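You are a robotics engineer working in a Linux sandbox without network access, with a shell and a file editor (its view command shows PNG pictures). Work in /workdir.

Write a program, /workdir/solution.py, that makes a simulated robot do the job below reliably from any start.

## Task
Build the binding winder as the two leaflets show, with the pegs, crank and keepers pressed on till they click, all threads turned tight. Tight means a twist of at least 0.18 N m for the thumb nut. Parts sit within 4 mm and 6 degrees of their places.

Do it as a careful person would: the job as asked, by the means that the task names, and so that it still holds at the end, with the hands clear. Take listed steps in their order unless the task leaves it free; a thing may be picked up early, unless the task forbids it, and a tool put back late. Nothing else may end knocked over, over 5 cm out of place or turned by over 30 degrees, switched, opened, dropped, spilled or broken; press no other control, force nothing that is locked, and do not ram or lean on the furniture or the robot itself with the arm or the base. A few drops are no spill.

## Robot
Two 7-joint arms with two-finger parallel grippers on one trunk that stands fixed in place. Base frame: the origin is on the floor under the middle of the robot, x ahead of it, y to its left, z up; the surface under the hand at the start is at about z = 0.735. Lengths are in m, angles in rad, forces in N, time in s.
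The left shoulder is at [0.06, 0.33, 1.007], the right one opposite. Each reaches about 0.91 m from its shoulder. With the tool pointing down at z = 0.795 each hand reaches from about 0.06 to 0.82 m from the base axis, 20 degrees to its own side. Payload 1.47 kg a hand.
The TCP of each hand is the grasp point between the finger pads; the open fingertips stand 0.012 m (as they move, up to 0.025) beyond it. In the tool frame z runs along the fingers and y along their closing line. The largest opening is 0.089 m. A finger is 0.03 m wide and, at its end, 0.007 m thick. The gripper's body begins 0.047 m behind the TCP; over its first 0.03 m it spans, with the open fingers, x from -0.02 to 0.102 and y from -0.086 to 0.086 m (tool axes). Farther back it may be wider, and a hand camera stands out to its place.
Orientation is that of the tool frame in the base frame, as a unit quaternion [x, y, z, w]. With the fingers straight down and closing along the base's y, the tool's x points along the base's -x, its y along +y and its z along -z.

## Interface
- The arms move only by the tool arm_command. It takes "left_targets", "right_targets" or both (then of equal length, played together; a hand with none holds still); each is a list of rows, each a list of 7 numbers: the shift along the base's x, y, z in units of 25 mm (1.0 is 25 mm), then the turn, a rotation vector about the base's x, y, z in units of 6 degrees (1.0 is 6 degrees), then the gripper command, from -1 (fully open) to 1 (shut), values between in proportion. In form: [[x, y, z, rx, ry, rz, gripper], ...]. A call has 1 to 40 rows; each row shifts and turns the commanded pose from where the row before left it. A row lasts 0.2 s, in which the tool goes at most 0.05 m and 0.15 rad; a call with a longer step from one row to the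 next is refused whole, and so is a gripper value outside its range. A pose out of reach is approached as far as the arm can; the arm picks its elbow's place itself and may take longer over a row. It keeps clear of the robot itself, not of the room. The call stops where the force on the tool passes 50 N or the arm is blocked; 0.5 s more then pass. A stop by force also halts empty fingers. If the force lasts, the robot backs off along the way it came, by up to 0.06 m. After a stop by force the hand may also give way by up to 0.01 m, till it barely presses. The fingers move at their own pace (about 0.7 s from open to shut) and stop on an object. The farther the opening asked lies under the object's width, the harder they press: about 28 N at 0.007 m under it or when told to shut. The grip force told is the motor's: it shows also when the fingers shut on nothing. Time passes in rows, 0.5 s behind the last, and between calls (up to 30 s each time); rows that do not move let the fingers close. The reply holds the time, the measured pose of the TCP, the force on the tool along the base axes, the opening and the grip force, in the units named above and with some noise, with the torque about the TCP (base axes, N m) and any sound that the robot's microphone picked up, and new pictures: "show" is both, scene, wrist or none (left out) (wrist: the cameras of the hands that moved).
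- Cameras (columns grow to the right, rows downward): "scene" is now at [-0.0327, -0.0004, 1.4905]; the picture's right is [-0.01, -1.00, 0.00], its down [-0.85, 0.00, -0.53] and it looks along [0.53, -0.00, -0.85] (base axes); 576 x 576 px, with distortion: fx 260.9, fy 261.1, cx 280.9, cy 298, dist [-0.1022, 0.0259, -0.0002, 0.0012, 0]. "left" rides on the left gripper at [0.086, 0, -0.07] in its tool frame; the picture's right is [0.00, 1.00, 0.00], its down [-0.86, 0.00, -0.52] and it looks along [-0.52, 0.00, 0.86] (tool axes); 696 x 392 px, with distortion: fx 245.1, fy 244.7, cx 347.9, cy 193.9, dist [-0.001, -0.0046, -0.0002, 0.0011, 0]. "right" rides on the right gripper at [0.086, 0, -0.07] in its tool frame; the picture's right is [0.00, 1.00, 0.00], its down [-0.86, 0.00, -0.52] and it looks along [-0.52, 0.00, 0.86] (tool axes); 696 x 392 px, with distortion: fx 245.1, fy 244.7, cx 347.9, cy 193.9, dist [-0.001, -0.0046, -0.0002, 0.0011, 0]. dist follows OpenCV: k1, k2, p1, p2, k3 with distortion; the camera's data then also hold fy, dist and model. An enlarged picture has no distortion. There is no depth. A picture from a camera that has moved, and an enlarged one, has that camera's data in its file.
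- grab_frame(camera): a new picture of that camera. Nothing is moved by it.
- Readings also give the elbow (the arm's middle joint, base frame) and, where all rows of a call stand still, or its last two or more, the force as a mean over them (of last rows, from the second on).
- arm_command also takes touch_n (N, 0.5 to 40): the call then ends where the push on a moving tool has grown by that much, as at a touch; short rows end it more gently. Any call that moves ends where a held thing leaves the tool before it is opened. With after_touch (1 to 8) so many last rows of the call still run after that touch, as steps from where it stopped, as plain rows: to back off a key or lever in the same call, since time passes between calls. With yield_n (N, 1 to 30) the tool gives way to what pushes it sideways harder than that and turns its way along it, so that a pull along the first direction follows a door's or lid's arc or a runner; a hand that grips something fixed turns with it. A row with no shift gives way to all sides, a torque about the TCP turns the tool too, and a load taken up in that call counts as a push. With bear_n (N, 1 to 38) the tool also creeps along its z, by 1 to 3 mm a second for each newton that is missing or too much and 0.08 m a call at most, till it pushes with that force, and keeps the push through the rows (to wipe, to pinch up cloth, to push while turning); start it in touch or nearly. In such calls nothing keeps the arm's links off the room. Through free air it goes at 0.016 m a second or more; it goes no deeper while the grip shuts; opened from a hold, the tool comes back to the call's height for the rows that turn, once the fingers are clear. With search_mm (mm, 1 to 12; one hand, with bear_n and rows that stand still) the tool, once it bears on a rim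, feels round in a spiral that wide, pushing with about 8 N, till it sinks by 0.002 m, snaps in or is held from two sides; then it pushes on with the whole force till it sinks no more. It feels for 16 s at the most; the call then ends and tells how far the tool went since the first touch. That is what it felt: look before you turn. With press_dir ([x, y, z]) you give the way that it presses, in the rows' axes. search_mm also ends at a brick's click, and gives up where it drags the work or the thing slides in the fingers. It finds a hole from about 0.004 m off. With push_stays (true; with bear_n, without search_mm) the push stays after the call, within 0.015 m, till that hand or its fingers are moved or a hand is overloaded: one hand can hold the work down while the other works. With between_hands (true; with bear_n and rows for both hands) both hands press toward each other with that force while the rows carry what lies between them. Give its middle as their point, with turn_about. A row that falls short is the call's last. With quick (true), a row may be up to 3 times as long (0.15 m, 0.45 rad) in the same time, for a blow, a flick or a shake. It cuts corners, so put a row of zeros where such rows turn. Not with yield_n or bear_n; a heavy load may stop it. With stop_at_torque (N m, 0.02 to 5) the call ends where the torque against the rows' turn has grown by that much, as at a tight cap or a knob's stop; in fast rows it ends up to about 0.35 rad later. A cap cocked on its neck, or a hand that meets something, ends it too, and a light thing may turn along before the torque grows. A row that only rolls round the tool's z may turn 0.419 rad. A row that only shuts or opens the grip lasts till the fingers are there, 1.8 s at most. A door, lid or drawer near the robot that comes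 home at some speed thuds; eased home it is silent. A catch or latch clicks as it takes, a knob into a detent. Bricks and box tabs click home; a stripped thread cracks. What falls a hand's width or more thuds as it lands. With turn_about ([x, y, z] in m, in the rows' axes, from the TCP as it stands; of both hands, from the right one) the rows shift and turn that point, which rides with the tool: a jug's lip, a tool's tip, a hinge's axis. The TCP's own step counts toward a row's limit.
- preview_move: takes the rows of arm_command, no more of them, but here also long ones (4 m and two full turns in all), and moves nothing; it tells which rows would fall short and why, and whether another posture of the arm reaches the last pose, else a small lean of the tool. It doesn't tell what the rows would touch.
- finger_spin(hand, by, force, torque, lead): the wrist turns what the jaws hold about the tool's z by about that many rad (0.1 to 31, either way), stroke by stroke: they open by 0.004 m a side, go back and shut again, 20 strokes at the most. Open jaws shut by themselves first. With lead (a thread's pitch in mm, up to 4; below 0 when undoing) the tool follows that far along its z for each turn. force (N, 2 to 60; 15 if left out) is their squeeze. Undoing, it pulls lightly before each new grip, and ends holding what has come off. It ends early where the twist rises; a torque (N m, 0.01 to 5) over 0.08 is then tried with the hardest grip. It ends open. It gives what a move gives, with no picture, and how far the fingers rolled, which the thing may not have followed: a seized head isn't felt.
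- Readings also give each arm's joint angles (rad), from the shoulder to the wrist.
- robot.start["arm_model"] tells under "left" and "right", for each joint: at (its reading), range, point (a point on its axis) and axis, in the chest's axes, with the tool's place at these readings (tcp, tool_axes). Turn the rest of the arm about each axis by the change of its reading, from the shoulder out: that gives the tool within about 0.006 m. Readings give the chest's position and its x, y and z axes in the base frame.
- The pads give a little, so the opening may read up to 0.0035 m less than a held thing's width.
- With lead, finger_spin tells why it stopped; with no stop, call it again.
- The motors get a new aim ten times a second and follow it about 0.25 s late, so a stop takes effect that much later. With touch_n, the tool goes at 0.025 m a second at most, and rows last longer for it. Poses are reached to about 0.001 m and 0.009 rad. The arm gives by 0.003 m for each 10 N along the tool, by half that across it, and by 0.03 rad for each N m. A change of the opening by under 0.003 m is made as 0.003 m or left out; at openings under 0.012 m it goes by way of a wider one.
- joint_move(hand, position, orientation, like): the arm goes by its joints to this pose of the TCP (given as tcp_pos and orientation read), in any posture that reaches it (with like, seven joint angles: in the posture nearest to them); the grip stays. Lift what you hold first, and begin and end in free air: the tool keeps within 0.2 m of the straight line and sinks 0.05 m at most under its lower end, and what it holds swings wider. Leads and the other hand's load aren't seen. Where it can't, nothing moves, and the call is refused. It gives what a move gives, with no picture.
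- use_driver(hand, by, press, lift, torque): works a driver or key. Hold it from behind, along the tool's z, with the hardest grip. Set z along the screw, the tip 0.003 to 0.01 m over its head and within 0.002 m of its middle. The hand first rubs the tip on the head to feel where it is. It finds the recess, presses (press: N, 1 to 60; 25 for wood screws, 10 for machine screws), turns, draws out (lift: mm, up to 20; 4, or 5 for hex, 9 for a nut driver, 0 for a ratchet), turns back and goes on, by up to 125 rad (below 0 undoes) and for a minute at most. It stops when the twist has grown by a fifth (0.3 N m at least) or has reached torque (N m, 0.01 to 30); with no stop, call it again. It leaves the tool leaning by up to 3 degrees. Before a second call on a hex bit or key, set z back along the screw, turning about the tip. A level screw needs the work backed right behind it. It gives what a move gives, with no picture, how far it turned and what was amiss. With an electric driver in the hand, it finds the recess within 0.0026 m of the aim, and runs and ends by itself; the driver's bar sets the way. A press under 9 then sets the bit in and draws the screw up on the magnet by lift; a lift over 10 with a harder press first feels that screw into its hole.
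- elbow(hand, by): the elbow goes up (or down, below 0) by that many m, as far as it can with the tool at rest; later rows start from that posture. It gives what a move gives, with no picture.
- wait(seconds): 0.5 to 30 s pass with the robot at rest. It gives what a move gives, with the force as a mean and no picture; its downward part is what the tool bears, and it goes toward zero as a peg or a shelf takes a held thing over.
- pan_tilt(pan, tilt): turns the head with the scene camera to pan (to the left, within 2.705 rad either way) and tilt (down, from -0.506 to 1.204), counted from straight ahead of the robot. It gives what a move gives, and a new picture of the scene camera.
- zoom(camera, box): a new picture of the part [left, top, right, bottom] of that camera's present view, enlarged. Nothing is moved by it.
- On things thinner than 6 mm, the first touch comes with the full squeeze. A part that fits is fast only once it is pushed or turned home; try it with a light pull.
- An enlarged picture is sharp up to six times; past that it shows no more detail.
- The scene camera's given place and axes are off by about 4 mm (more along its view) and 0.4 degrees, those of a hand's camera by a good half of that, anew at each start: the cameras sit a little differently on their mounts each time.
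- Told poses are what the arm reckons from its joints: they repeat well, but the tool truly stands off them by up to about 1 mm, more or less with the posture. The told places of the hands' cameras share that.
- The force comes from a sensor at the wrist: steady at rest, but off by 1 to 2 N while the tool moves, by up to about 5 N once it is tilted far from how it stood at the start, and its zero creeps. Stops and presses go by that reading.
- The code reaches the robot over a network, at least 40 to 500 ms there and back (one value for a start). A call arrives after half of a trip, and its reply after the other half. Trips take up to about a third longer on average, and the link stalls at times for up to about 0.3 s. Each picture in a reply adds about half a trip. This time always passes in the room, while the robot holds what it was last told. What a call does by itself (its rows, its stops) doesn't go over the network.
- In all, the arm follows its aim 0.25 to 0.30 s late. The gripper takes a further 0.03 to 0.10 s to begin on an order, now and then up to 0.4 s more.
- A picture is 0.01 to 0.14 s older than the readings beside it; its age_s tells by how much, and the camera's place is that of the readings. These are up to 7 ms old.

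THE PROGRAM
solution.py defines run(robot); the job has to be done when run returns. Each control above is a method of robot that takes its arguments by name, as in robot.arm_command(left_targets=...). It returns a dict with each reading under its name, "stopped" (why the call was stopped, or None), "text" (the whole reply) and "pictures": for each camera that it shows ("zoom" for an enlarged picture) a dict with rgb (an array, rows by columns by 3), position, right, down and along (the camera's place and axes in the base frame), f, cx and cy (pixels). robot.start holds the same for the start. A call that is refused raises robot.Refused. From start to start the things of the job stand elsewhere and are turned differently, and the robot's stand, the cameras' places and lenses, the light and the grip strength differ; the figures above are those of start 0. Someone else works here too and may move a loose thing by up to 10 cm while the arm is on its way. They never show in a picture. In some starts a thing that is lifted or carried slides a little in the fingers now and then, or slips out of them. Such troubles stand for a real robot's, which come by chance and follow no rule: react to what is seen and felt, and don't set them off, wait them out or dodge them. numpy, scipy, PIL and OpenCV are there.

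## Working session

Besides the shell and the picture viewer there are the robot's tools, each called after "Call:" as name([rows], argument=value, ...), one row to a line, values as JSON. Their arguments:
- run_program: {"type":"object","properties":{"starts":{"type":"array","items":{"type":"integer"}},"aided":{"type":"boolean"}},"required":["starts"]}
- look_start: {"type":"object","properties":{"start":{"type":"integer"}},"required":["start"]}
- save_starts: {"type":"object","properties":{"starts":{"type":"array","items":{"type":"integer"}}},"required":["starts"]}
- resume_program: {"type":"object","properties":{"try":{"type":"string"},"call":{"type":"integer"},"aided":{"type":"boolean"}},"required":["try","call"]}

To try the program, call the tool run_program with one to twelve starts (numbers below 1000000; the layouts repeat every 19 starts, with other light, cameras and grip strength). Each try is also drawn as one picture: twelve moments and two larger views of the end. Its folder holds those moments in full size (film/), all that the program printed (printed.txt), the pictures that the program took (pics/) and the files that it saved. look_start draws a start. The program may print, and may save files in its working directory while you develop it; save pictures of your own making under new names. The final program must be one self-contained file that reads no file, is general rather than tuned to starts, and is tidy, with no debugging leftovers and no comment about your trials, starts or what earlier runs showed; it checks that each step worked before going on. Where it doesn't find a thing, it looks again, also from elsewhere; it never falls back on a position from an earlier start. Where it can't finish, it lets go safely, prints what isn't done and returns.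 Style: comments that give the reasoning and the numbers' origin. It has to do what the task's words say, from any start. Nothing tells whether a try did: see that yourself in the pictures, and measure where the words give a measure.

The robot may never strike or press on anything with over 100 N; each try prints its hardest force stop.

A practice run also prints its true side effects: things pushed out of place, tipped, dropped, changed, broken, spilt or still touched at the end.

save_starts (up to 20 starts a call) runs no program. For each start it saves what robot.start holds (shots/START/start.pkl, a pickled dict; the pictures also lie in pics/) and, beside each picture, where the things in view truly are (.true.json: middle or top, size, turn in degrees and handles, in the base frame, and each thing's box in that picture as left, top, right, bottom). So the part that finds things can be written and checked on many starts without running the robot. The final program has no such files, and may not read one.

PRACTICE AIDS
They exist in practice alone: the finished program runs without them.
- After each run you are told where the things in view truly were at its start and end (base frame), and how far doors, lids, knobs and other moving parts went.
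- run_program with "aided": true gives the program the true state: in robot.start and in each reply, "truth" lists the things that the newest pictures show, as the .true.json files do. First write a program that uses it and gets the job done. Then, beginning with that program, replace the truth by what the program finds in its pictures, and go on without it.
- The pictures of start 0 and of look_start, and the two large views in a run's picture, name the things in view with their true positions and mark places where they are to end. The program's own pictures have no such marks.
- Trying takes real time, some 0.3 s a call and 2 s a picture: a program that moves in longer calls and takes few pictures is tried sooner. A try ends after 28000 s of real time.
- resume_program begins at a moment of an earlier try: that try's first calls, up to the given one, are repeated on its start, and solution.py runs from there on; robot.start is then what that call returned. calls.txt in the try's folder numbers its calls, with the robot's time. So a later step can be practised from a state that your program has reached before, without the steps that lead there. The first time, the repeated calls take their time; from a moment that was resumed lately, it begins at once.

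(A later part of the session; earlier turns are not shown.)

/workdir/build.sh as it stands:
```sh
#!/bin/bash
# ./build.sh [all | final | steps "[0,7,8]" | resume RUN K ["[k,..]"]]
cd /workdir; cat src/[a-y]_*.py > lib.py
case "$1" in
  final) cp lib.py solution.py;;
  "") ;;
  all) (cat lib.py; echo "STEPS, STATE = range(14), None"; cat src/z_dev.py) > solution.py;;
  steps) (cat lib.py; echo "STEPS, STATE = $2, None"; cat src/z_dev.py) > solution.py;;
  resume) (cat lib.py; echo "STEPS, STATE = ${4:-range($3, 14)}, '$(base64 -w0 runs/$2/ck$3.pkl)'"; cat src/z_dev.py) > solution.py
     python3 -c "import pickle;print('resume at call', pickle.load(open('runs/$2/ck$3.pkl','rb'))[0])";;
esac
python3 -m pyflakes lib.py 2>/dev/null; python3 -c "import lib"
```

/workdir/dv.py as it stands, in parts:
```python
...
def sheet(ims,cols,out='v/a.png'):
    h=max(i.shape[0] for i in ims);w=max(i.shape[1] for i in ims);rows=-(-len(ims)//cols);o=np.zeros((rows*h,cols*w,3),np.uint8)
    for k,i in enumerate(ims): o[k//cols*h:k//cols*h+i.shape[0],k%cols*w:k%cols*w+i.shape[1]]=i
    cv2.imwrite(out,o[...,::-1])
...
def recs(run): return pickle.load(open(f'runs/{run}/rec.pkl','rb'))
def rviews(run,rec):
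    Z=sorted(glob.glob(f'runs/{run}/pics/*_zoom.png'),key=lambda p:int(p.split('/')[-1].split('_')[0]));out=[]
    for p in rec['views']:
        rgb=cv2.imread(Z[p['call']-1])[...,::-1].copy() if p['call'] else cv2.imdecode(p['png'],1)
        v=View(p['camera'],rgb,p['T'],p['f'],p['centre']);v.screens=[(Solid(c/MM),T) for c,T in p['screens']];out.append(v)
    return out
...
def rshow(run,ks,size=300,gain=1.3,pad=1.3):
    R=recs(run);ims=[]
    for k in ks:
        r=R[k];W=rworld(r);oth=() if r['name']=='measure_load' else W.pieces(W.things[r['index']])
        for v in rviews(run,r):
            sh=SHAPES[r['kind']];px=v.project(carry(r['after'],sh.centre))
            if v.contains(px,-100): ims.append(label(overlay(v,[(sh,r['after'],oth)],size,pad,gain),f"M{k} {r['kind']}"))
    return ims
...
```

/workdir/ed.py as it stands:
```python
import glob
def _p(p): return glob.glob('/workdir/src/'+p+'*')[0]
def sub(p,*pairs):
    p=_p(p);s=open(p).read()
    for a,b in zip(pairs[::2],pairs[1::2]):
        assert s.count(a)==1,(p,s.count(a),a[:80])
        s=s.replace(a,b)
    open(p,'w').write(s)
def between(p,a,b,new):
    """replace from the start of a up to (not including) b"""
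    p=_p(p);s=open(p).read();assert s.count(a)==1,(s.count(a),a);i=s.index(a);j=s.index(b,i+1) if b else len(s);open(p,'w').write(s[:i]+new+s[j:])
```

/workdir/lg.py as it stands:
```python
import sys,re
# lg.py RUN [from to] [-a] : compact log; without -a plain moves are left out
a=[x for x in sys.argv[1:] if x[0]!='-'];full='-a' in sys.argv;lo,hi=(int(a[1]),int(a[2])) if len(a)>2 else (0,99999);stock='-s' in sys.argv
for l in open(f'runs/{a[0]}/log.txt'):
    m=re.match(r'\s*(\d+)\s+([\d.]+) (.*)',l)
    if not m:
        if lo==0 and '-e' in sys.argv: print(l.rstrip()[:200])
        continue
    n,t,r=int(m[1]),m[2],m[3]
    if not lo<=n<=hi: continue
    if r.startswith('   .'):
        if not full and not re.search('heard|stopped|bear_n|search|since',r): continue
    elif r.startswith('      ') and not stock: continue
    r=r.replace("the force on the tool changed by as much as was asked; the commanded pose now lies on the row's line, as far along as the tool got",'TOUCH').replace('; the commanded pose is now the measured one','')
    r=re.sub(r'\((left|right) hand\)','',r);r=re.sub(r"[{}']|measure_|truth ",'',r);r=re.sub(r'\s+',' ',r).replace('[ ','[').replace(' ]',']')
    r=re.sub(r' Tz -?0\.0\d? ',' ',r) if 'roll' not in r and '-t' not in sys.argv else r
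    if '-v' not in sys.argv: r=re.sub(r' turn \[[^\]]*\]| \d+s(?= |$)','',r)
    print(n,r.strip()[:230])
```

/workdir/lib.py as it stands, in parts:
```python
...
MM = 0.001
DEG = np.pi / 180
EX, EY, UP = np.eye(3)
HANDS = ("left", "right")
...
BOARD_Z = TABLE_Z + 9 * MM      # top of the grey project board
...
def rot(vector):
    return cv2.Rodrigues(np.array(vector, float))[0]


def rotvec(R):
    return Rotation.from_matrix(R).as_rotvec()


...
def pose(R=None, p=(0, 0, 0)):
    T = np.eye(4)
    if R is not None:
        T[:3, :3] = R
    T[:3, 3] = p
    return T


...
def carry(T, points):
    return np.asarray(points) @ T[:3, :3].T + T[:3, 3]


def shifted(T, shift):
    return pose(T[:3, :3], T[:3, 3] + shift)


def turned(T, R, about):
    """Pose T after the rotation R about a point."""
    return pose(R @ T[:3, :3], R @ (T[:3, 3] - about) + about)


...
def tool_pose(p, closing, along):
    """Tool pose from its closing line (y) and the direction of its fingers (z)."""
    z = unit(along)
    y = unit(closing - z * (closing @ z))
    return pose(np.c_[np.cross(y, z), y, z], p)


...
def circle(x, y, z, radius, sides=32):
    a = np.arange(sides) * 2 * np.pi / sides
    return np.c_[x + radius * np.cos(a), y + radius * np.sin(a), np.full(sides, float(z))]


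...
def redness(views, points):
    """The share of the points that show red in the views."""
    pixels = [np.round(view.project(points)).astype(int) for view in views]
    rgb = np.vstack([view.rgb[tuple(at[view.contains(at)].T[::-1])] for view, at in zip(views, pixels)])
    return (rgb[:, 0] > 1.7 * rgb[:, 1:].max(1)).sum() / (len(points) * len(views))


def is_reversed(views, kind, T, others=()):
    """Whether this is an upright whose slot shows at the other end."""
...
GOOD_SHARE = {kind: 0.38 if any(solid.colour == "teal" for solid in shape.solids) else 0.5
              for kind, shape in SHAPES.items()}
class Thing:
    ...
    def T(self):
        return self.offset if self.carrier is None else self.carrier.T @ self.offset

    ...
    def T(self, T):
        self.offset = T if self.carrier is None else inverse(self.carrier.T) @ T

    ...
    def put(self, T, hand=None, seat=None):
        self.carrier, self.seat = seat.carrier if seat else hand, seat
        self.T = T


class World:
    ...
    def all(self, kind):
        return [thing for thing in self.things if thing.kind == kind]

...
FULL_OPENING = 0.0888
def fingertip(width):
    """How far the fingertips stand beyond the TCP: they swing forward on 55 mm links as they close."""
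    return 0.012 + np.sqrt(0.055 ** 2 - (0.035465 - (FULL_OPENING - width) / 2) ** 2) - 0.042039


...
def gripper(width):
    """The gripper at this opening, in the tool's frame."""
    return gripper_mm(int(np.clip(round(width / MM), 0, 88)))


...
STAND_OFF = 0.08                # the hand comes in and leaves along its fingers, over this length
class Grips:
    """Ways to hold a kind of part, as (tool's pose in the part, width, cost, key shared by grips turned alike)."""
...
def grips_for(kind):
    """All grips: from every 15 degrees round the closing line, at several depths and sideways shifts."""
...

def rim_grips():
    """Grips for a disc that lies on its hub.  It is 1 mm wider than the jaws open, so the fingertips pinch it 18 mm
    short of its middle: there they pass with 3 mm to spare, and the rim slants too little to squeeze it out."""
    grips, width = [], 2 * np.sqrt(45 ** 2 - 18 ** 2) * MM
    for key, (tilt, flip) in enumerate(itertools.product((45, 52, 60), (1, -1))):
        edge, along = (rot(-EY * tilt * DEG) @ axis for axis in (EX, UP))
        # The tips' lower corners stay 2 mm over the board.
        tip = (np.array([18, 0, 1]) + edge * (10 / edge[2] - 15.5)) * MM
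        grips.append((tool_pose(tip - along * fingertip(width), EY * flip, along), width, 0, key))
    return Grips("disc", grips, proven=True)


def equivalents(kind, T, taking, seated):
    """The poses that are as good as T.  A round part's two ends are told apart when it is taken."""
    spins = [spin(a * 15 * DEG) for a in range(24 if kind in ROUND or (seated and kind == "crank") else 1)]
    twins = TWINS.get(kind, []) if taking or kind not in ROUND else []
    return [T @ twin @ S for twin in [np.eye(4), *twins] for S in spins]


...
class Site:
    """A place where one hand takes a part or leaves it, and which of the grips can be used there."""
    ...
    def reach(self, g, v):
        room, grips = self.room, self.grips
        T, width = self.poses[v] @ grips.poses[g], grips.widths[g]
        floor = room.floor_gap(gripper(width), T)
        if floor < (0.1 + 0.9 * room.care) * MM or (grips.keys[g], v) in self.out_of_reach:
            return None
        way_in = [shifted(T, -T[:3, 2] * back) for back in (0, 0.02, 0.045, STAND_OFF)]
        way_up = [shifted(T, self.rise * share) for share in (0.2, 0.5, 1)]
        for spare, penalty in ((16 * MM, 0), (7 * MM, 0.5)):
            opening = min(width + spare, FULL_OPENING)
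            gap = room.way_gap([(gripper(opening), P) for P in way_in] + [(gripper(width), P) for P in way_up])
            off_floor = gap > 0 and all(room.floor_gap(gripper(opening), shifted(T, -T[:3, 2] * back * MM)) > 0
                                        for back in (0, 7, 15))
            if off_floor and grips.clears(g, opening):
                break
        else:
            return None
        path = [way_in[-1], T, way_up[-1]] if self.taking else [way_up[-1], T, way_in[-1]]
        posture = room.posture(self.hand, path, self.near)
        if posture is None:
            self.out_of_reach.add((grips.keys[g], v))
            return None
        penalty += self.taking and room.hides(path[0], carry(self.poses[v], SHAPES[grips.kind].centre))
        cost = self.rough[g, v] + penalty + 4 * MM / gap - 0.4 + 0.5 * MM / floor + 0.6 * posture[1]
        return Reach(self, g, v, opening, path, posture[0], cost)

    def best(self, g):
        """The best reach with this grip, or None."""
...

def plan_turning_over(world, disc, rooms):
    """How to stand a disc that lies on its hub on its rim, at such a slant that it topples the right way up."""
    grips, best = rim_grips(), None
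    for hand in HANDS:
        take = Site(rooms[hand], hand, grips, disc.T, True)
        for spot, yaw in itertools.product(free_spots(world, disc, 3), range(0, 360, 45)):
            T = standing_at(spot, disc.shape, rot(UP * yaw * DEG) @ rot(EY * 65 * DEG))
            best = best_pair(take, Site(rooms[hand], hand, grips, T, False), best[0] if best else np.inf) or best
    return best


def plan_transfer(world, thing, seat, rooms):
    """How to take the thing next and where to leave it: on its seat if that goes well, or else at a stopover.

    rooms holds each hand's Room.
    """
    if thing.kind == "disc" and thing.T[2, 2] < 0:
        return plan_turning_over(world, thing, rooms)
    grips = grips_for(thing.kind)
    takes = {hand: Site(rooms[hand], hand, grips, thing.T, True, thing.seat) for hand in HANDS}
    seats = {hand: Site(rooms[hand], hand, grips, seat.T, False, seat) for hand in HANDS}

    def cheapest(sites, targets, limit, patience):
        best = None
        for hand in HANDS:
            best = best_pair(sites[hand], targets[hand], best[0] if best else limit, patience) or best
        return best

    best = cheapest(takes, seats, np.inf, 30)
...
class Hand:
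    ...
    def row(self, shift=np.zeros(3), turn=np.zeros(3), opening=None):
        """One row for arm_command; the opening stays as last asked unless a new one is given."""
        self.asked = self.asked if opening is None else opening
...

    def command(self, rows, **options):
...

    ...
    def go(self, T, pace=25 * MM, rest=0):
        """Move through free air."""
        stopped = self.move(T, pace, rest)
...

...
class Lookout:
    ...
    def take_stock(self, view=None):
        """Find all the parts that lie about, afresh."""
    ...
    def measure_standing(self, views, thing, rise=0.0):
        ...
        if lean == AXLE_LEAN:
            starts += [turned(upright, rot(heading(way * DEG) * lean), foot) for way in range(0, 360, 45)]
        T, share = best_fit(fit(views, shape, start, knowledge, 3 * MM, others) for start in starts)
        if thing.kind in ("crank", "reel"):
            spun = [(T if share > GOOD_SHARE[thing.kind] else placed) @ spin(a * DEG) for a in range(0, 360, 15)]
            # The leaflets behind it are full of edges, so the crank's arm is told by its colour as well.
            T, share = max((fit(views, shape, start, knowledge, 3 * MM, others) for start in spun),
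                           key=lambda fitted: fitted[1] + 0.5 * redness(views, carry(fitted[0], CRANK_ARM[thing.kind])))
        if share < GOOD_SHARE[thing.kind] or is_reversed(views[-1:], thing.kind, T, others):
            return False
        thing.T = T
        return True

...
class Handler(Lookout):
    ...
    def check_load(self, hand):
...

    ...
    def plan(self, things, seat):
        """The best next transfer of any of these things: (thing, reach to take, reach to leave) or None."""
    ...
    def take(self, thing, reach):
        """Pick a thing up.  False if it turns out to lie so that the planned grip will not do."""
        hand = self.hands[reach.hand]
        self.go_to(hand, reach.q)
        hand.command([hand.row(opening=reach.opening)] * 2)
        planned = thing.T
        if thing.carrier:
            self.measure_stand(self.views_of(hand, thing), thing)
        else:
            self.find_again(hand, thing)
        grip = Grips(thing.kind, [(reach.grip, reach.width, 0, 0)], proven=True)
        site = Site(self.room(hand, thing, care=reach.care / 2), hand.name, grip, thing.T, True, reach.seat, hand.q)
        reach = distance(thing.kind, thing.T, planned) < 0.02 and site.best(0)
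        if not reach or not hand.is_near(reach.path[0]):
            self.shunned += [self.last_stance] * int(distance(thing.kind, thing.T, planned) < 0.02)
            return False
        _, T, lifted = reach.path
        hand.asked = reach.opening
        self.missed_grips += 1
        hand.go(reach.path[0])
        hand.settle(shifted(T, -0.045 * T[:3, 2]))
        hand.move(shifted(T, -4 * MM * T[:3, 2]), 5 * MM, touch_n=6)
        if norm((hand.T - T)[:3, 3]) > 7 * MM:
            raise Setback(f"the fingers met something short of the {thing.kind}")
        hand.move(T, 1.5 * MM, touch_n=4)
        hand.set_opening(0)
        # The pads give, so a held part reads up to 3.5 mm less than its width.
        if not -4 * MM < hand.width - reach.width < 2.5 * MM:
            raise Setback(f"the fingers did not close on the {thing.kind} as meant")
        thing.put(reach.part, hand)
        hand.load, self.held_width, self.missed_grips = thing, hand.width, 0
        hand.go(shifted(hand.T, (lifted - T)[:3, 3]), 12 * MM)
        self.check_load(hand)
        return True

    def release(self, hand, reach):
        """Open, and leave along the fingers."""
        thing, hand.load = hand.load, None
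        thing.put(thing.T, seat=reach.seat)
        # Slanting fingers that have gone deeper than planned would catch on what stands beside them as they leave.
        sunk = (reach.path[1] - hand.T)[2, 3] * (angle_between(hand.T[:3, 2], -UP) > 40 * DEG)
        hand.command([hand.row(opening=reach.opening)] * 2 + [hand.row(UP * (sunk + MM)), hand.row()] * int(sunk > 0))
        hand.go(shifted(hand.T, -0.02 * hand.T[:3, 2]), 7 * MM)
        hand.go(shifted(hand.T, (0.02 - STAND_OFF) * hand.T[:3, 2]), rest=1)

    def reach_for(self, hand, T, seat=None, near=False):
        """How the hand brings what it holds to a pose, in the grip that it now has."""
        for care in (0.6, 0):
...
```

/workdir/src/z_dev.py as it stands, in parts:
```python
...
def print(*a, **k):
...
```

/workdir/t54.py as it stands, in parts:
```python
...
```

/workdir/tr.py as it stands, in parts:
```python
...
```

Call:
resume_program(try="030_start5", call=219, aided=true)

```text
start 5: the program ran to its end; ended at 627 s after 91 calls; force stops 0; side effects: winder disc on the floor; picture: runs/031_start5/film.png
truly, at the start (base frame, m): winder base middle [0.579, 0.081, 0.755], turned 91.0 degrees; forked upright middle [0.382, 0.384, 0.79], turned -90.0 degrees; forked upright middle [0.329, 0.18, 0.79], turned 174.0 degrees; reel axle middle [0.605, -0.123, 0.811], turned -13.0 degrees; binding roll middle [0.43, 0.072, 0.76], turned 26.0 degrees; reel disc middle [0.422, -0.212, 0.75], turned 99.0 degrees; fork keeper middle [0.496, 0.293, 0.754], turned 1.0 degrees; guide peg middle [0.356, -0.064, 0.751], turned -135.0 degrees; fork keeper middle [0.381, 0.321, 0.754], turned 21.0 degrees; guide peg middle [0.443, -0.098, 0.751], turned 66.0 degrees;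 thumb nut middle [0.431, 0.231, 0.75], turned -16.0 degrees; red crank middle [0.602, 0.353, 0.753], turned -99.0 degrees; spindle rest block middle [0.55, -0.132, 0.757], turned -90.0 degrees; winder project board middle [0.476, 0.108, 0.739], turned -90.0 degrees; leaflet middle [0.815, 0.127, 0.868], turned -99.0 degrees
truly, at the end (base frame, m): 
Trying again: the right arm was stopped on its way: stopped (right hand): the held thing left the tool; the commanded pose is now the measured one
The binding winder is built.
```

```bash
cd /workdir && export OMP_NUM_THREADS=1 && python3 lg.py 031_start5 0 999 -a | grep -v "refind b\|flat b\|standing axle" | cut -c1-190 | sed -n '1,34p'; python3 lg.py 031_start5 0 999 | tail -8 | cut -c1-190; python3 - <<'E'
from dv import *
run='031_start5';R=recs(run);ks=[k for k,r in enumerate(R) if r['kind']=='disc' and r['name']!='plan'];print(ks)
sheet(rshow(run,ks[-2:],340,1.3,1.5),4)
E
```

```text
178 STEP 3 slide the disc on real 401
178 PLAN M0 disc r w25 tilt0 az136 c0.1 short0 open41 care1 -> r w25 tilt0 az72 c0.2 short0 open41 care1 seat real 403
178 TAKE disc
179 . j r 0 [421.7 -212.2 856.2] F [-0.1, 0.5, -0.4] w 0.0 dq 0.02
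180 . a r 2 [421.7 -212.3 856.3] F [-0.2, 0.4, -0.5] w 40.8
181 M1 refind disc True share 0.82 moved [23.3 38.3 -0.1] | off [-0. 0. 0.6] tilt 178.2/180 yaw -67.4/-44.0
181 PLAN M2 disc r w82 tilt43 az68 c1.5 short0 open89 care1 -> r w82 tilt71 az-56 c0.8 short0 open89 care1 stopover real 411
181 TAKE disc
182 . j r 0 [414. -250.3 826.6] F [-0.7, -0.8, -0.6] w 40.8 dq 0.0
183 . a r 2 [414.3 -250.2 826.6] F [-0.5, -0.9, -0.7] w 88.8
184 M3 refind disc True share 0.81 moved [1.6 3.1 -0.5] | off [1.5 3.2 0.1] tilt 179.4/180 yaw -67.4/-44.0
185 . a r 3 [436. -252.7 823.9] F [-0.3, -0.7, -0.5] w 88.8
186 . a r 4 [439.1 -228.8 798.9] F [-0.7, -0.8, -0.6] w 88.8
187 . a r 9 touch_n: 6 [442.3 -201.1 770.2] F [-0.7, -0.9, -0.6] w 88.8
188 . a r 4 touch_n: 4 [444.1 -198.1 767.1] F [-0.4, -0.8, -0.6] w 88.8
189 . a r 1 [443.6 -198.4 768.2] F [0.3, -0.7, 1.8] w 80.9
190 . a r 5 [443. -198.1 827.8] F [-0.6, -0.5, -0.9] w 80.3
190 SET_DOWN
191 . j r 0 [443.1 -198.3 987.9] F [-0.6, -0.7, -0.9] w 78.4 dq 0.01
192 . j r 0 [298.8 -212.3 855.3] F [-0.5, 0.0, 0.2] w 12.3 dq 0.14 heard: thud stopped : the held thing left the tool
192 PRINT Trying again: the right arm was stopped on its way: stopped : the held thing left the tool
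193 . a r 3 [299. -212.6 855.3] F [-0.4, 0.3, -0.3] w 0.0
194 . a r 6 [323.7 -196.9 908.6] F [-0.3, 0.4, -0.5] w 0.0
194 TAKE_STOCK
195 . j r 0 [328.9 -309.6 1180.2] F [-0.4, 0.4, -0.7] w 0.0 dq 0.01
202 . j l 0 [477.1 407. 1048.9] F [0.0, 1.0, -0.4] w 88.8 dq 0.03
203 . a l 1 [477. 407.9 1050.2] F [-0.4, 0.6, 0.1] w 88.8
208 . j l 0 [329.8 380.3 1179.7] F [0.0, 1.1, -0.2] w 88.8 dq 0.03
209 . j r 0 [415.2 -268.9 1127.1] F [-0.5, 0.0, -0.2] w 0.0 dq 0.01
210 . j r 0 [475.6 -192.4 1049.7] F [-0.6, -0.1, -0.5] w 0.0 dq 0.03
211 . a r 1 [475.6 -192.5 1049.8] F [-0.5, -0.2, -0.5] w 0.0
216 . j r 0 [415.1 -269.1 1127.4] F [-0.4, 0.0, -0.6] w 0.0 dq 0.02
217 . j r 0 [329.9 -309.7 1179.5] F [-0.4, 0.1, -0.5] w 0.0 dq 0.02
218 . j l 0 [427.9 288.8 1125.2] F [-0.1, 0.5, -0.4] w 88.8 dq 0.01
201 M4 refind base True share 0.90 moved [0. 0. 0.]
201 M5 refind block True share 0.77 moved [0. -0. 0.7]
262 INSPECT disc
268 M6 flat block share 0.88 moved [-0.2 0.1 -0.7]
268 M7 standing axle+roll True share 0.69 moved [-0.7 0.2 -0.1] seat off [-0.1 0.5 0.3]
268 M8 standing disc True share 0.39 moved [6.3 0. -1.4] seat off [-2.1 4.8 -1.4]
268 PRINT The binding winder is built.
269 END real 590
[1, 3, 8]
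```

View /workdir/v/a.png

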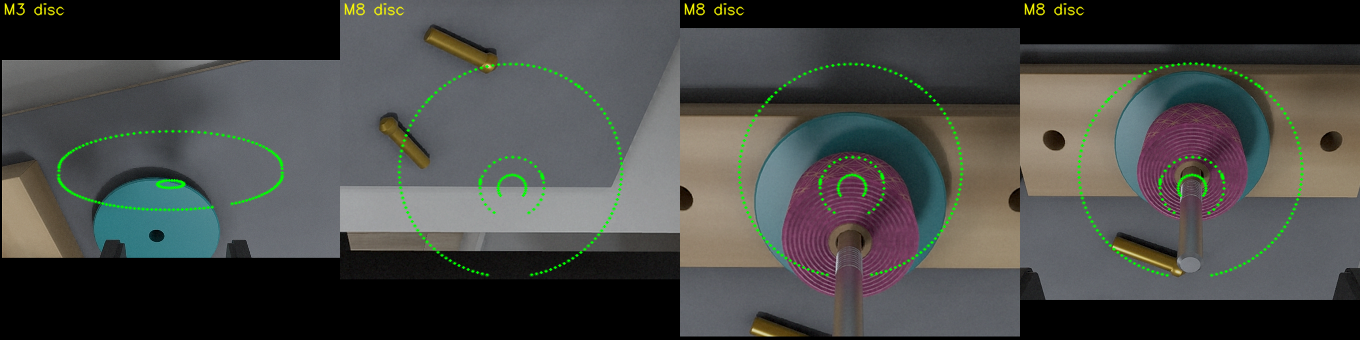

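```bash
cd /workdir && sed -n 136,157p src/d_edges.py; python3 - <<'E'
import glob,re,collections,numpy as np
D=collections.defaultdict(list)
for f in glob.glob('runs/0[23]*/log.txt'):
    for m in re.finditer(r'measure_standing (\S+) (True|False) share (-?[\d.]+)',open(f).read()): D[m[1],m[2]].append(abs(float(m[3])))
for k in sorted(D): v=np.sort(D[k]);print(k,len(v),v[:5] if k[1]=='True' else v[-5:],np.median(v))
E
```

```text
def redness(views, points):
    """The share of the points that show red in the views."""
    pixels = [np.round(view.project(points)).astype(int) for view in views]
    rgb = np.vstack([view.rgb[tuple(at[view.contains(at)].T[::-1])] for view, at in zip(views, pixels)])
    return (rgb[:, 0] > 1.7 * rgb[:, 1:].max(1)).sum() / (len(points) * len(views))


def is_reversed(views, kind, T, others=()):
    """Whether this is an upright whose slot shows at the other end."""
    def evidence(view, P):
        weights = edge_terms(view, SHAPES[kind], P, 0.8 * MM, others)[2]
        _, y, z = carry(inverse(P), visible_edges(view, SHAPES[kind], P, others)[0][:len(weights)]).T / MM
        # Points on the slot's edges score about 0.7 where there is a slot, and next to nothing on a plain face.
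        return (weights[(np.abs(y) < 7) & (60 < z) & (z < 89)] - 0.35).sum()

    return kind == "upright" and sum(evidence(view, T @ END_FOR_END) - evidence(view, T) for view in views) > 12


def best_fit(fits):
    return max(fits, key=lambda fitted: fitted[1])

('axle', 'False') 6 [0.21 0.22 0.24 0.24 0.26] 0.22999999999999998
('axle', 'True') 73 [0.56 0.56 0.57 0.61 0.61] 0.71
('axle+disc', 'True') 89 [0.52 0.54 0.58 0.58 0.58] 0.65
('axle+nut', 'True') 57 [0.52 0.54 0.57 0.59 0.59] 0.68
('axle+roll', 'True') 44 [0.57 0.58 0.59 0.6  0.61] 0.66
('crank', 'False') 7 [0.28 0.32 0.44 0.46 0.48] 0.32
('crank', 'True') 77 [0.7  0.72 0.73 0.74 0.75] 0.81
('disc', 'False') 9 [0.3  0.32 0.35 0.36 0.36] 0.3
('disc', 'True') 33 [0.39 0.52 0.52 0.53 0.56] 0.73
('keeper', 'True') 119 [0.61 0.63 0.66 0.68 0.7 ] 0.83
('nut', 'True') 88 [0.7  0.73 0.73 0.74 0.75] 0.83
('peg', 'False') 8 [0.25 0.37 0.4  0.4  0.5 ] 0.31
('peg', 'True') 159 [0.5  0.52 0.56 0.56 0.56] 0.79
('reel', 'False') 21 [0.54 0.54 0.56 0.58 0.59] 0.49
('reel', 'True') 60 [0.41 0.42 0.43 0.45 0.5 ] 0.62
('roll', 'False') 3 [0.11 0.14 0.15] 0.14
('roll', 'True') 35 [0.75 0.79 0.84 0.87 0.87] 0.91
('upright', 'False') 1 [0.35] 0.35
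('upright', 'True') 133 [0.52 0.55 0.55 0.55 0.56] 0.68
```

```bash
cd /workdir && export OMP_NUM_THREADS=1 && python3 - <<'E'
from ed import sub
import re
s=open('src/h_grips.py').read()
a=s.index('def rim_grips():');b=s.index('def equivalents(')
s=s[:a]+'''def is_overturned(kind, T):
    return kind == "disc" and T[2, 2] < 0


def rim_grips():
    """Grips for a disc that has fallen on its hub.  It is 1 mm wider than the jaws open, so the slanting fingertips
    pinch it 15 mm short of its middle, where they pass its rim with 2 mm to spare."""
    grips, width = [], 2 * np.sqrt(45 ** 2 - 15 ** 2) * MM
    for key, (tilt, flip) in enumerate(itertools.product((38, 45, 52, 60), (1, -1))):
        edge, along = (rot(-EY * tilt * DEG) @ axis for axis in (EX, UP))
        # The tips' lower corners stay 2 mm over the board.
        tip = (np.array([15, 0, 1]) + edge * (10 / edge[2] - 15.5)) * MM
        grips.append((tool_pose(tip - along * fingertip(width), EY * flip, along), width, 0, key))
    return Grips("disc", grips, proven=True)


def turning_arc(T, disc):
    """Tool poses, a row apart, that swing the disc over its far rim till it leans the right way by 15 degrees."""
    axis, arc = T[:3, 1] * np.sign(T[:3, 1] @ np.cross(UP, T[:3, 2])), []
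    for angle in np.arange(1, 20) * 0.14:
        # On the way the far rim swings down to 60 mm under the fingertips, which is all that they have been lifted.
        arc.append(shifted(turned(T, rot(axis * angle), T[:3, 3]), UP * 6 * MM * np.sin(angle)))
        if (rot(axis * angle) @ disc[:3, 2])[2] > np.sin(15 * DEG):
            break
    return arc


'''+s[b:]
a=s.index('def plan_turning_over(');b=s.index('def plan_transfer(')
s=s[:a]+s[b:]
open('src/h_grips.py','w').write(s)
sub('h_grips','''    if thing.kind == "disc" and thing.T[2, 2] < 0:
        return plan_turning_over(world, thing, rooms)
    grips = grips_for(thing.kind)
    takes = {hand: Site(rooms[hand], hand, grips, thing.T, True, thing.seat) for hand in HANDS}
''','''    overturned = is_overturned(thing.kind, thing.T)
    grips = rim_grips() if overturned else grips_for(thing.kind)
    takes = {hand: Site(rooms[hand], hand, grips, thing.T, True, thing.seat) for hand in HANDS}
    if overturned:
        reaches = filter(None, (take.best(g) for take in takes.values() for g in range(len(grips.keys))))
        return min(((reach.cost, reach, reach) for reach in reaches), key=lambda plan: plan[0], default=None)
''',
'''        way_up = [shifted(T, self.rise * share) for share in (0.2, 0.5, 1)]
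''','''        way_up = [shifted(T, self.rise * share) for share in (0.2, 0.5, 1)]
        arc = turning_arc(way_up[-1], self.poses[v]) if self.taking and is_overturned(grips.kind, self.poses[v]) else []
''',
'''[(gripper(width), P) for P in way_up])''','''[(gripper(width), P) for P in way_up + arc])''',
'''        path = [way_in[-1], T, way_up[-1]] if self.taking else''','''        path = [way_in[-1], T, way_up[-1], *arc] if self.taking else''')
sub('k_hands','''        """Pick a thing up.  False if it turns out to lie so that the planned grip will not do."""''',
'''        """Pick a thing up.  False if it lies so that the planned grip will not do, or has only been turned over."""''',
'''        _, T, lifted = reach.path
''','''        _, T, lifted, *arc = reach.path
''',
'''        hand.go(shifted(hand.T, (lifted - T)[:3, 3]), 12 * MM)
        self.check_load(hand)
        return True
''','''        hand.go(shifted(hand.T, (lifted - T)[:3, 3]), 12 * MM)
        self.check_load(hand)
        if arc:
            self.turn_over(hand, [lifted, *arc])
        return not arc

    def turn_over(self, hand, arc):
        """Swing a disc up and let it topple.  It creeps out of a grip on its rim within seconds, so this is done at
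        once, and low over the board."""
        disc, hand.load = hand.load, None
        disc.put(pose(p=arc[0][:3, 3] * (1, 1, 0) + BOARD_Z * UP))
        rows = [hand.row((b - a)[:3, 3], rotvec(b[:3, :3] @ a[:3, :3].T)) for a, b in zip(arc, arc[1:])]
        hand.command(rows + [hand.row()] + [hand.row(opening=FULL_OPENING)] * 3)
        hand.go(shifted(hand.T, -STAND_OFF * hand.T[:3, 2]))
        self.take_stock()
''')
sub('d_edges','''def redness(views, points):
    """The share of the points that show red in the views."""''','''def redness(views, points, over_blue=1.7):
    """The share of the points that show red in the views; pink counts too if red need not outweigh blue."""''',
'''(rgb[:, 0] > 1.7 * rgb[:, 1:].max(1)).sum()''','''(rgb[:, :1] > rgb[:, 1:] * (1.7, over_blue)).all(1).sum()''')
sub('j_eyes','''        if share < GOOD_SHARE[thing.kind] or is_reversed(views[-1:], thing.kind, T, others):
''','''        # The roll's turns and the disc under it have enough round edges to pass for a disc that is missing.
        bare_roll = thing.kind == "disc" and redness(views[-1:], carry(T, circle(0, 0, 0, 20 * MM)), 1) > 0.3
        if share < GOOD_SHARE[thing.kind] or bare_roll or is_reversed(views[-1:], thing.kind, T, others):
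''')
E
./build.sh; awk 'length>120' lib.py; sed -i 's/describe(p\[2\]),.closing z.*\]),f/len(p[1].path),describe(type("R",(),{**p[1].__dict__,"path":[0,p[1].path[-1]]}))),f/' t54.py; tail -2 t54.py; cat >> t54.py <<'E'
import glob
for f in sorted(glob.glob('runs/030*/rec.pkl')):
    run=f.split('/')[1];R=recs(run)
    print(run,[(r['ok'],round(redness(rviews(run,r)[-1:],carry(r['after'],circle(0,0,0,.02)),1),2)) for r in R if r['name']=='measure_standing' and r['kind']=='disc'])
E
timeout 560 python3 t54.py
```

```text
        disc.T=R[k]['after'];t0=time.time();p=b.plan([disc],b.axle_seat('disc',69,6))
        print(s,k,p and (describe(p[1]),p[1].care,len(p[1].path),describe(type("R",(),{**p[1].__dict__,"path":[0,p[1].path[-1]]}))),f'{time.time()-t0:.0f}s',flush=True)
[np.float64(12.0), np.float64(14.5), np.float64(15.3)]
shut gap 0.6 open [np.float64(1.8), np.float64(4.3), np.float64(8.5), 10.0] floor 2.0
shut gap 0.7 open [np.float64(2.1), np.float64(4.1), np.float64(8.3), 10.0] floor 1.4
shut gap 0.7 open [np.float64(2.1), np.float64(3.9), np.float64(8.0), 10.0] floor -12.4
shut gap 0.7 open [np.float64(1.9), np.float64(3.8), np.float64(7.4), 10.0] floor -29.5
5 40 ('r w85 tilt37 az-74 c0.6 narrow', 1, 17, 'r w85 tilt75 az105 c0.6 narrow') 2s
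5 47 ('r w85 tilt37 az135 c0.6 narrow', 1, 17, 'r w85 tilt75 az-45 c0.6 narrow') 3s
5 71 ('r w85 tilt37 az150 c0.6 narrow', 1, 17, 'r w85 tilt75 az-30 c0.6 narrow') 3s
10 41 ('r w85 tilt38 az117 c1.2 narrow', 1, 17, 'r w85 tilt74 az-64 c1.2 narrow') 0s
10 45 ('r w85 tilt60 az100 c2.1 narrow', 0.4, 17, 'r w85 tilt52 az-78 c2.1 narrow') 1s
1 39 None 0s
1 45 None 0s
030_start1 [(False, np.float64(0.91)), (False, np.float64(0.91)), (False, np.float64(0.91))]
030_start10 [(False, np.float64(0.91)), (False, np.float64(0.91)), (False, np.float64(0.91))]
030_start2 [(True, np.float64(0.0))]
030_start3 [(True, np.float64(0.0))]
030_start31 [(False, np.float64(0.91)), (False, np.float64(0.91)), (False, np.float64(0.91)), (True, np.float64(0.0))]
030_start5 []
030_start7 [(True, np.float64(0.0))]
030_start9 [(True, np.float64(0.0))]
```

```bash
cd /workdir; ls; cat build.sh
```

```text
build.sh
dv.py
e1.py
e2.py
e3.py
e4.py
ed.py
exp
final_v1.py
final_v2.py
full.py
furn.pkl
lg.py
lib.py
lib_before.py
mkworlds.py
mont.py
o1.txt
o2.txt
ortho.py
pics
res0.pkl
res1.pkl
rf.py
rp.py
rs.py
runs
rv.py
shots
sm.py
solution.py
src
src_bak6
src_bak8
src_bak9
start0
t1.py
t10.py
t11.py
t12.py
t2.py
t20.py
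t21.py
t22.py
t23.py
t24.py
t25.py
t26.py
t27.py
t28.py
t29.py
t3.py
t30.py
t31.py
t32.py
t33.py
t34.py
t35.py
t36.py
t37.py
t38.py
t39.py
t4.py
t40.py
t41.py
t42.py
t43.py
t44.py
t45.py
t46.py
t47.py
t48.py
t5.py
t50.py
t51.py
t52.py
t53.py
t54.py
t6.py
t7.py
t7b.py
t8.py
t9.py
tm.py
tn.py
tn2.py
tp.py
tpa.txt
tpb.txt
tr.py
v
worlds0.pkl
worlds1.pkl
x120.py
xdrop.py
#!/bin/bash
# ./build.sh [all | final | steps "[0,7,8]" | resume RUN K ["[k,..]"]]
cd /workdir; cat src/[a-y]_*.py > lib.py
case "$1" in
  final) cp lib.py solution.py;;
  "") ;;
  all) (cat lib.py; echo "STEPS, STATE = range(14), None"; cat src/z_dev.py) > solution.py;;
  steps) (cat lib.py; echo "STEPS, STATE = $2, None"; cat src/z_dev.py) > solution.py;;
  resume) (cat lib.py; echo "STEPS, STATE = ${4:-range($3, 14)}, '$(base64 -w0 runs/$2/ck$3.pkl)'"; cat src/z_dev.py) > solution.py
     python3 -c "import pickle;print('resume at call', pickle.load(open('runs/$2/ck$3.pkl','rb'))[0])";;
esac
python3 -m pyflakes lib.py 2>/dev/null; python3 -c "import lib"
```

```bash
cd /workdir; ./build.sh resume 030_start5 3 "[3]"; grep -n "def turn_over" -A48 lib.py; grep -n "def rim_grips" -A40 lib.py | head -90
```

```text
resume at call 178
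2349:    def turn_over(self, hand, arc):
2350-        """Swing a disc up and let it topple.  It creeps out of a grip on its rim within seconds, so this is done at
2351-        once, and low over the board."""
2352-        disc, hand.load = hand.load, None
2353-        disc.put(pose(p=arc[0][:3, 3] * (1, 1, 0) + BOARD_Z * UP))
2354-        rows = [hand.row((b - a)[:3, 3], rotvec(b[:3, :3] @ a[:3, :3].T)) for a, b in zip(arc, arc[1:])]
2355-        hand.command(rows + [hand.row()] + [hand.row(opening=FULL_OPENING)] * 3)
2356-        hand.go(shifted(hand.T, -STAND_OFF * hand.T[:3, 2]))
2357-        self.take_stock()
2358-
2359-    def release(self, hand, reach):
2360-        """Open, and leave along the fingers."""
2361-        thing, hand.load = hand.load, None
2362-        thing.put(thing.T, seat=reach.seat)
2363-        # Slanting fingers that have gone deeper than planned would catch on what stands beside them as they leave.
2364-        sunk = (reach.path[1] - hand.T)[2, 3] * (angle_between(hand.T[:3, 2], -UP) > 40 * DEG)
2365-        hand.command([hand.row(opening=reach.opening)] * 2 + [hand.row(UP * (sunk + MM)), hand.row()] * int(sunk > 0))
2366-        hand.go(shifted(hand.T, -0.02 * hand.T[:3, 2]), 7 * MM)
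2367-        hand.go(shifted(hand.T, (0.02 - STAND_OFF) * hand.T[:3, 2]), rest=1)
2368-
2369-    def reach_for(self, hand, T, seat=None, near=False):
2370-        """How the hand brings what it holds to a pose, in the grip that it now has."""
2371-        for care in (0.6, 0):
2372-            room = self.room(hand, care=care, parked=True)
2373-            reach = Site(room, hand.name, self.held_grip(hand), T, False, seat, hand.q if near else None).best(0)
2374-            if reach and (not near or hand.is_near(reach.path[0])):
2375-                return reach
2376-        return None
2377-
2378-    def set_down(self, hand, T=None):
2379-        """Lay what the hand holds on the board: at T, or else wherever that goes best."""
2380-        thing = hand.load
2381-        reach = T is not None and self.reach_for(hand, T)
2382-        for places in stopovers(self.world, thing, 6), last_resorts(self.world, thing):
2383-            reaches = filter(None, (self.reach_for(hand, place) for place in places))
2384-            reach = reach or min(reaches, key=lambda r: r.cost, default=None)
2385-        if not reach:
2386-            raise Setback(f"there is no place to put the {thing.kind} down")
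2387-        self.go_to(hand, reach.q)
2388-        hand.command([hand.row()])
2389-        self.check_load(hand)
2390-        with contextlib.suppress(Setback):
2391-            self.measure_load([self.view_load(hand)], hand)
2392-        reach = self.reach_for(hand, shifted(reach.part, -reach.short * UP), near=True) or reach
2393-        hand.go(reach.path[0])
2394-        hand.go(shifted(reach.path[1], 0.015 * UP), 15 * MM)
2395-        hand.move(shifted(reach.path[1], -(2 * MM + reach.short) * UP), 1.5 * MM, touch_n=3)
2396-        self.release(hand, reach)
2397-        thing.T = self.world.settled(thing.kind, levelled(thing.kind, thing.T)[0])
1495:def rim_grips():
1496-    """Grips for a disc that has fallen on its hub.  It is 1 mm wider than the jaws open, so the slanting fingertips
1497-    pinch it 15 mm short of its middle, where they pass its rim with 2 mm to spare."""
1498-    grips, width = [], 2 * np.sqrt(45 ** 2 - 15 ** 2) * MM
1499-    for key, (tilt, flip) in enumerate(itertools.product((38, 45, 52, 60), (1, -1))):
1500-        edge, along = (rot(-EY * tilt * DEG) @ axis for axis in (EX, UP))
1501-        # The tips' lower corners stay 2 mm over the board.
1502-        tip = (np.array([15, 0, 1]) + edge * (10 / edge[2] - 15.5)) * MM
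1503-        grips.append((tool_pose(tip - along * fingertip(width), EY * flip, along), width, 0, key))
1504-    return Grips("disc", grips, proven=True)
1505-
1506-
1507-def turning_arc(T, disc):
1508-    """Tool poses, a row apart, that swing the disc over its far rim till it leans the right way by 15 degrees."""
1509-    axis, arc = T[:3, 1] * np.sign(T[:3, 1] @ np.cross(UP, T[:3, 2])), []
1510-    for angle in np.arange(1, 20) * 0.14:
1511-        # On the way the far rim swings down to 60 mm under the fingertips, which is all that they have been lifted.
1512-        arc.append(shifted(turned(T, rot(axis * angle), T[:3, 3]), UP * 6 * MM * np.sin(angle)))
1513-        if (rot(axis * angle) @ disc[:3, 2])[2] > np.sin(15 * DEG):
1514-            break
1515-    return arc
1516-
1517-
1518-def equivalents(kind, T, taking, seated):
1519-    """The poses that are as good as T.  A round part's two ends are told apart when it is taken."""
1520-    spins = [spin(a * 15 * DEG) for a in range(24 if kind in ROUND or (seated and kind == "crank") else 1)]
1521-    twins = TWINS.get(kind, []) if taking or kind not in ROUND else []
1522-    return [T @ twin @ S for twin in [np.eye(4), *twins] for S in spins]
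1523-
1524-
1525-# ---------------------------------------------------------------------------------------------
1526-# Planning how a part gets from one place to another
1527-# ---------------------------------------------------------------------------------------------
1528-
1529-FAIR_COST = 6.0                 # easy transfers cost under 3; over this the arm is strained or the room is tight
1530-HANDY_PLACE = (0.42, 0)         # both hands get there from all sides
1531-
1532-
1533-class Seat:
1534-    """A part's place on its carrier.  It goes on along the carrier's z, touching over the last travel mm;
1535-    it may be let go up to drop mm short, where the fingers have no room to go on."""
```

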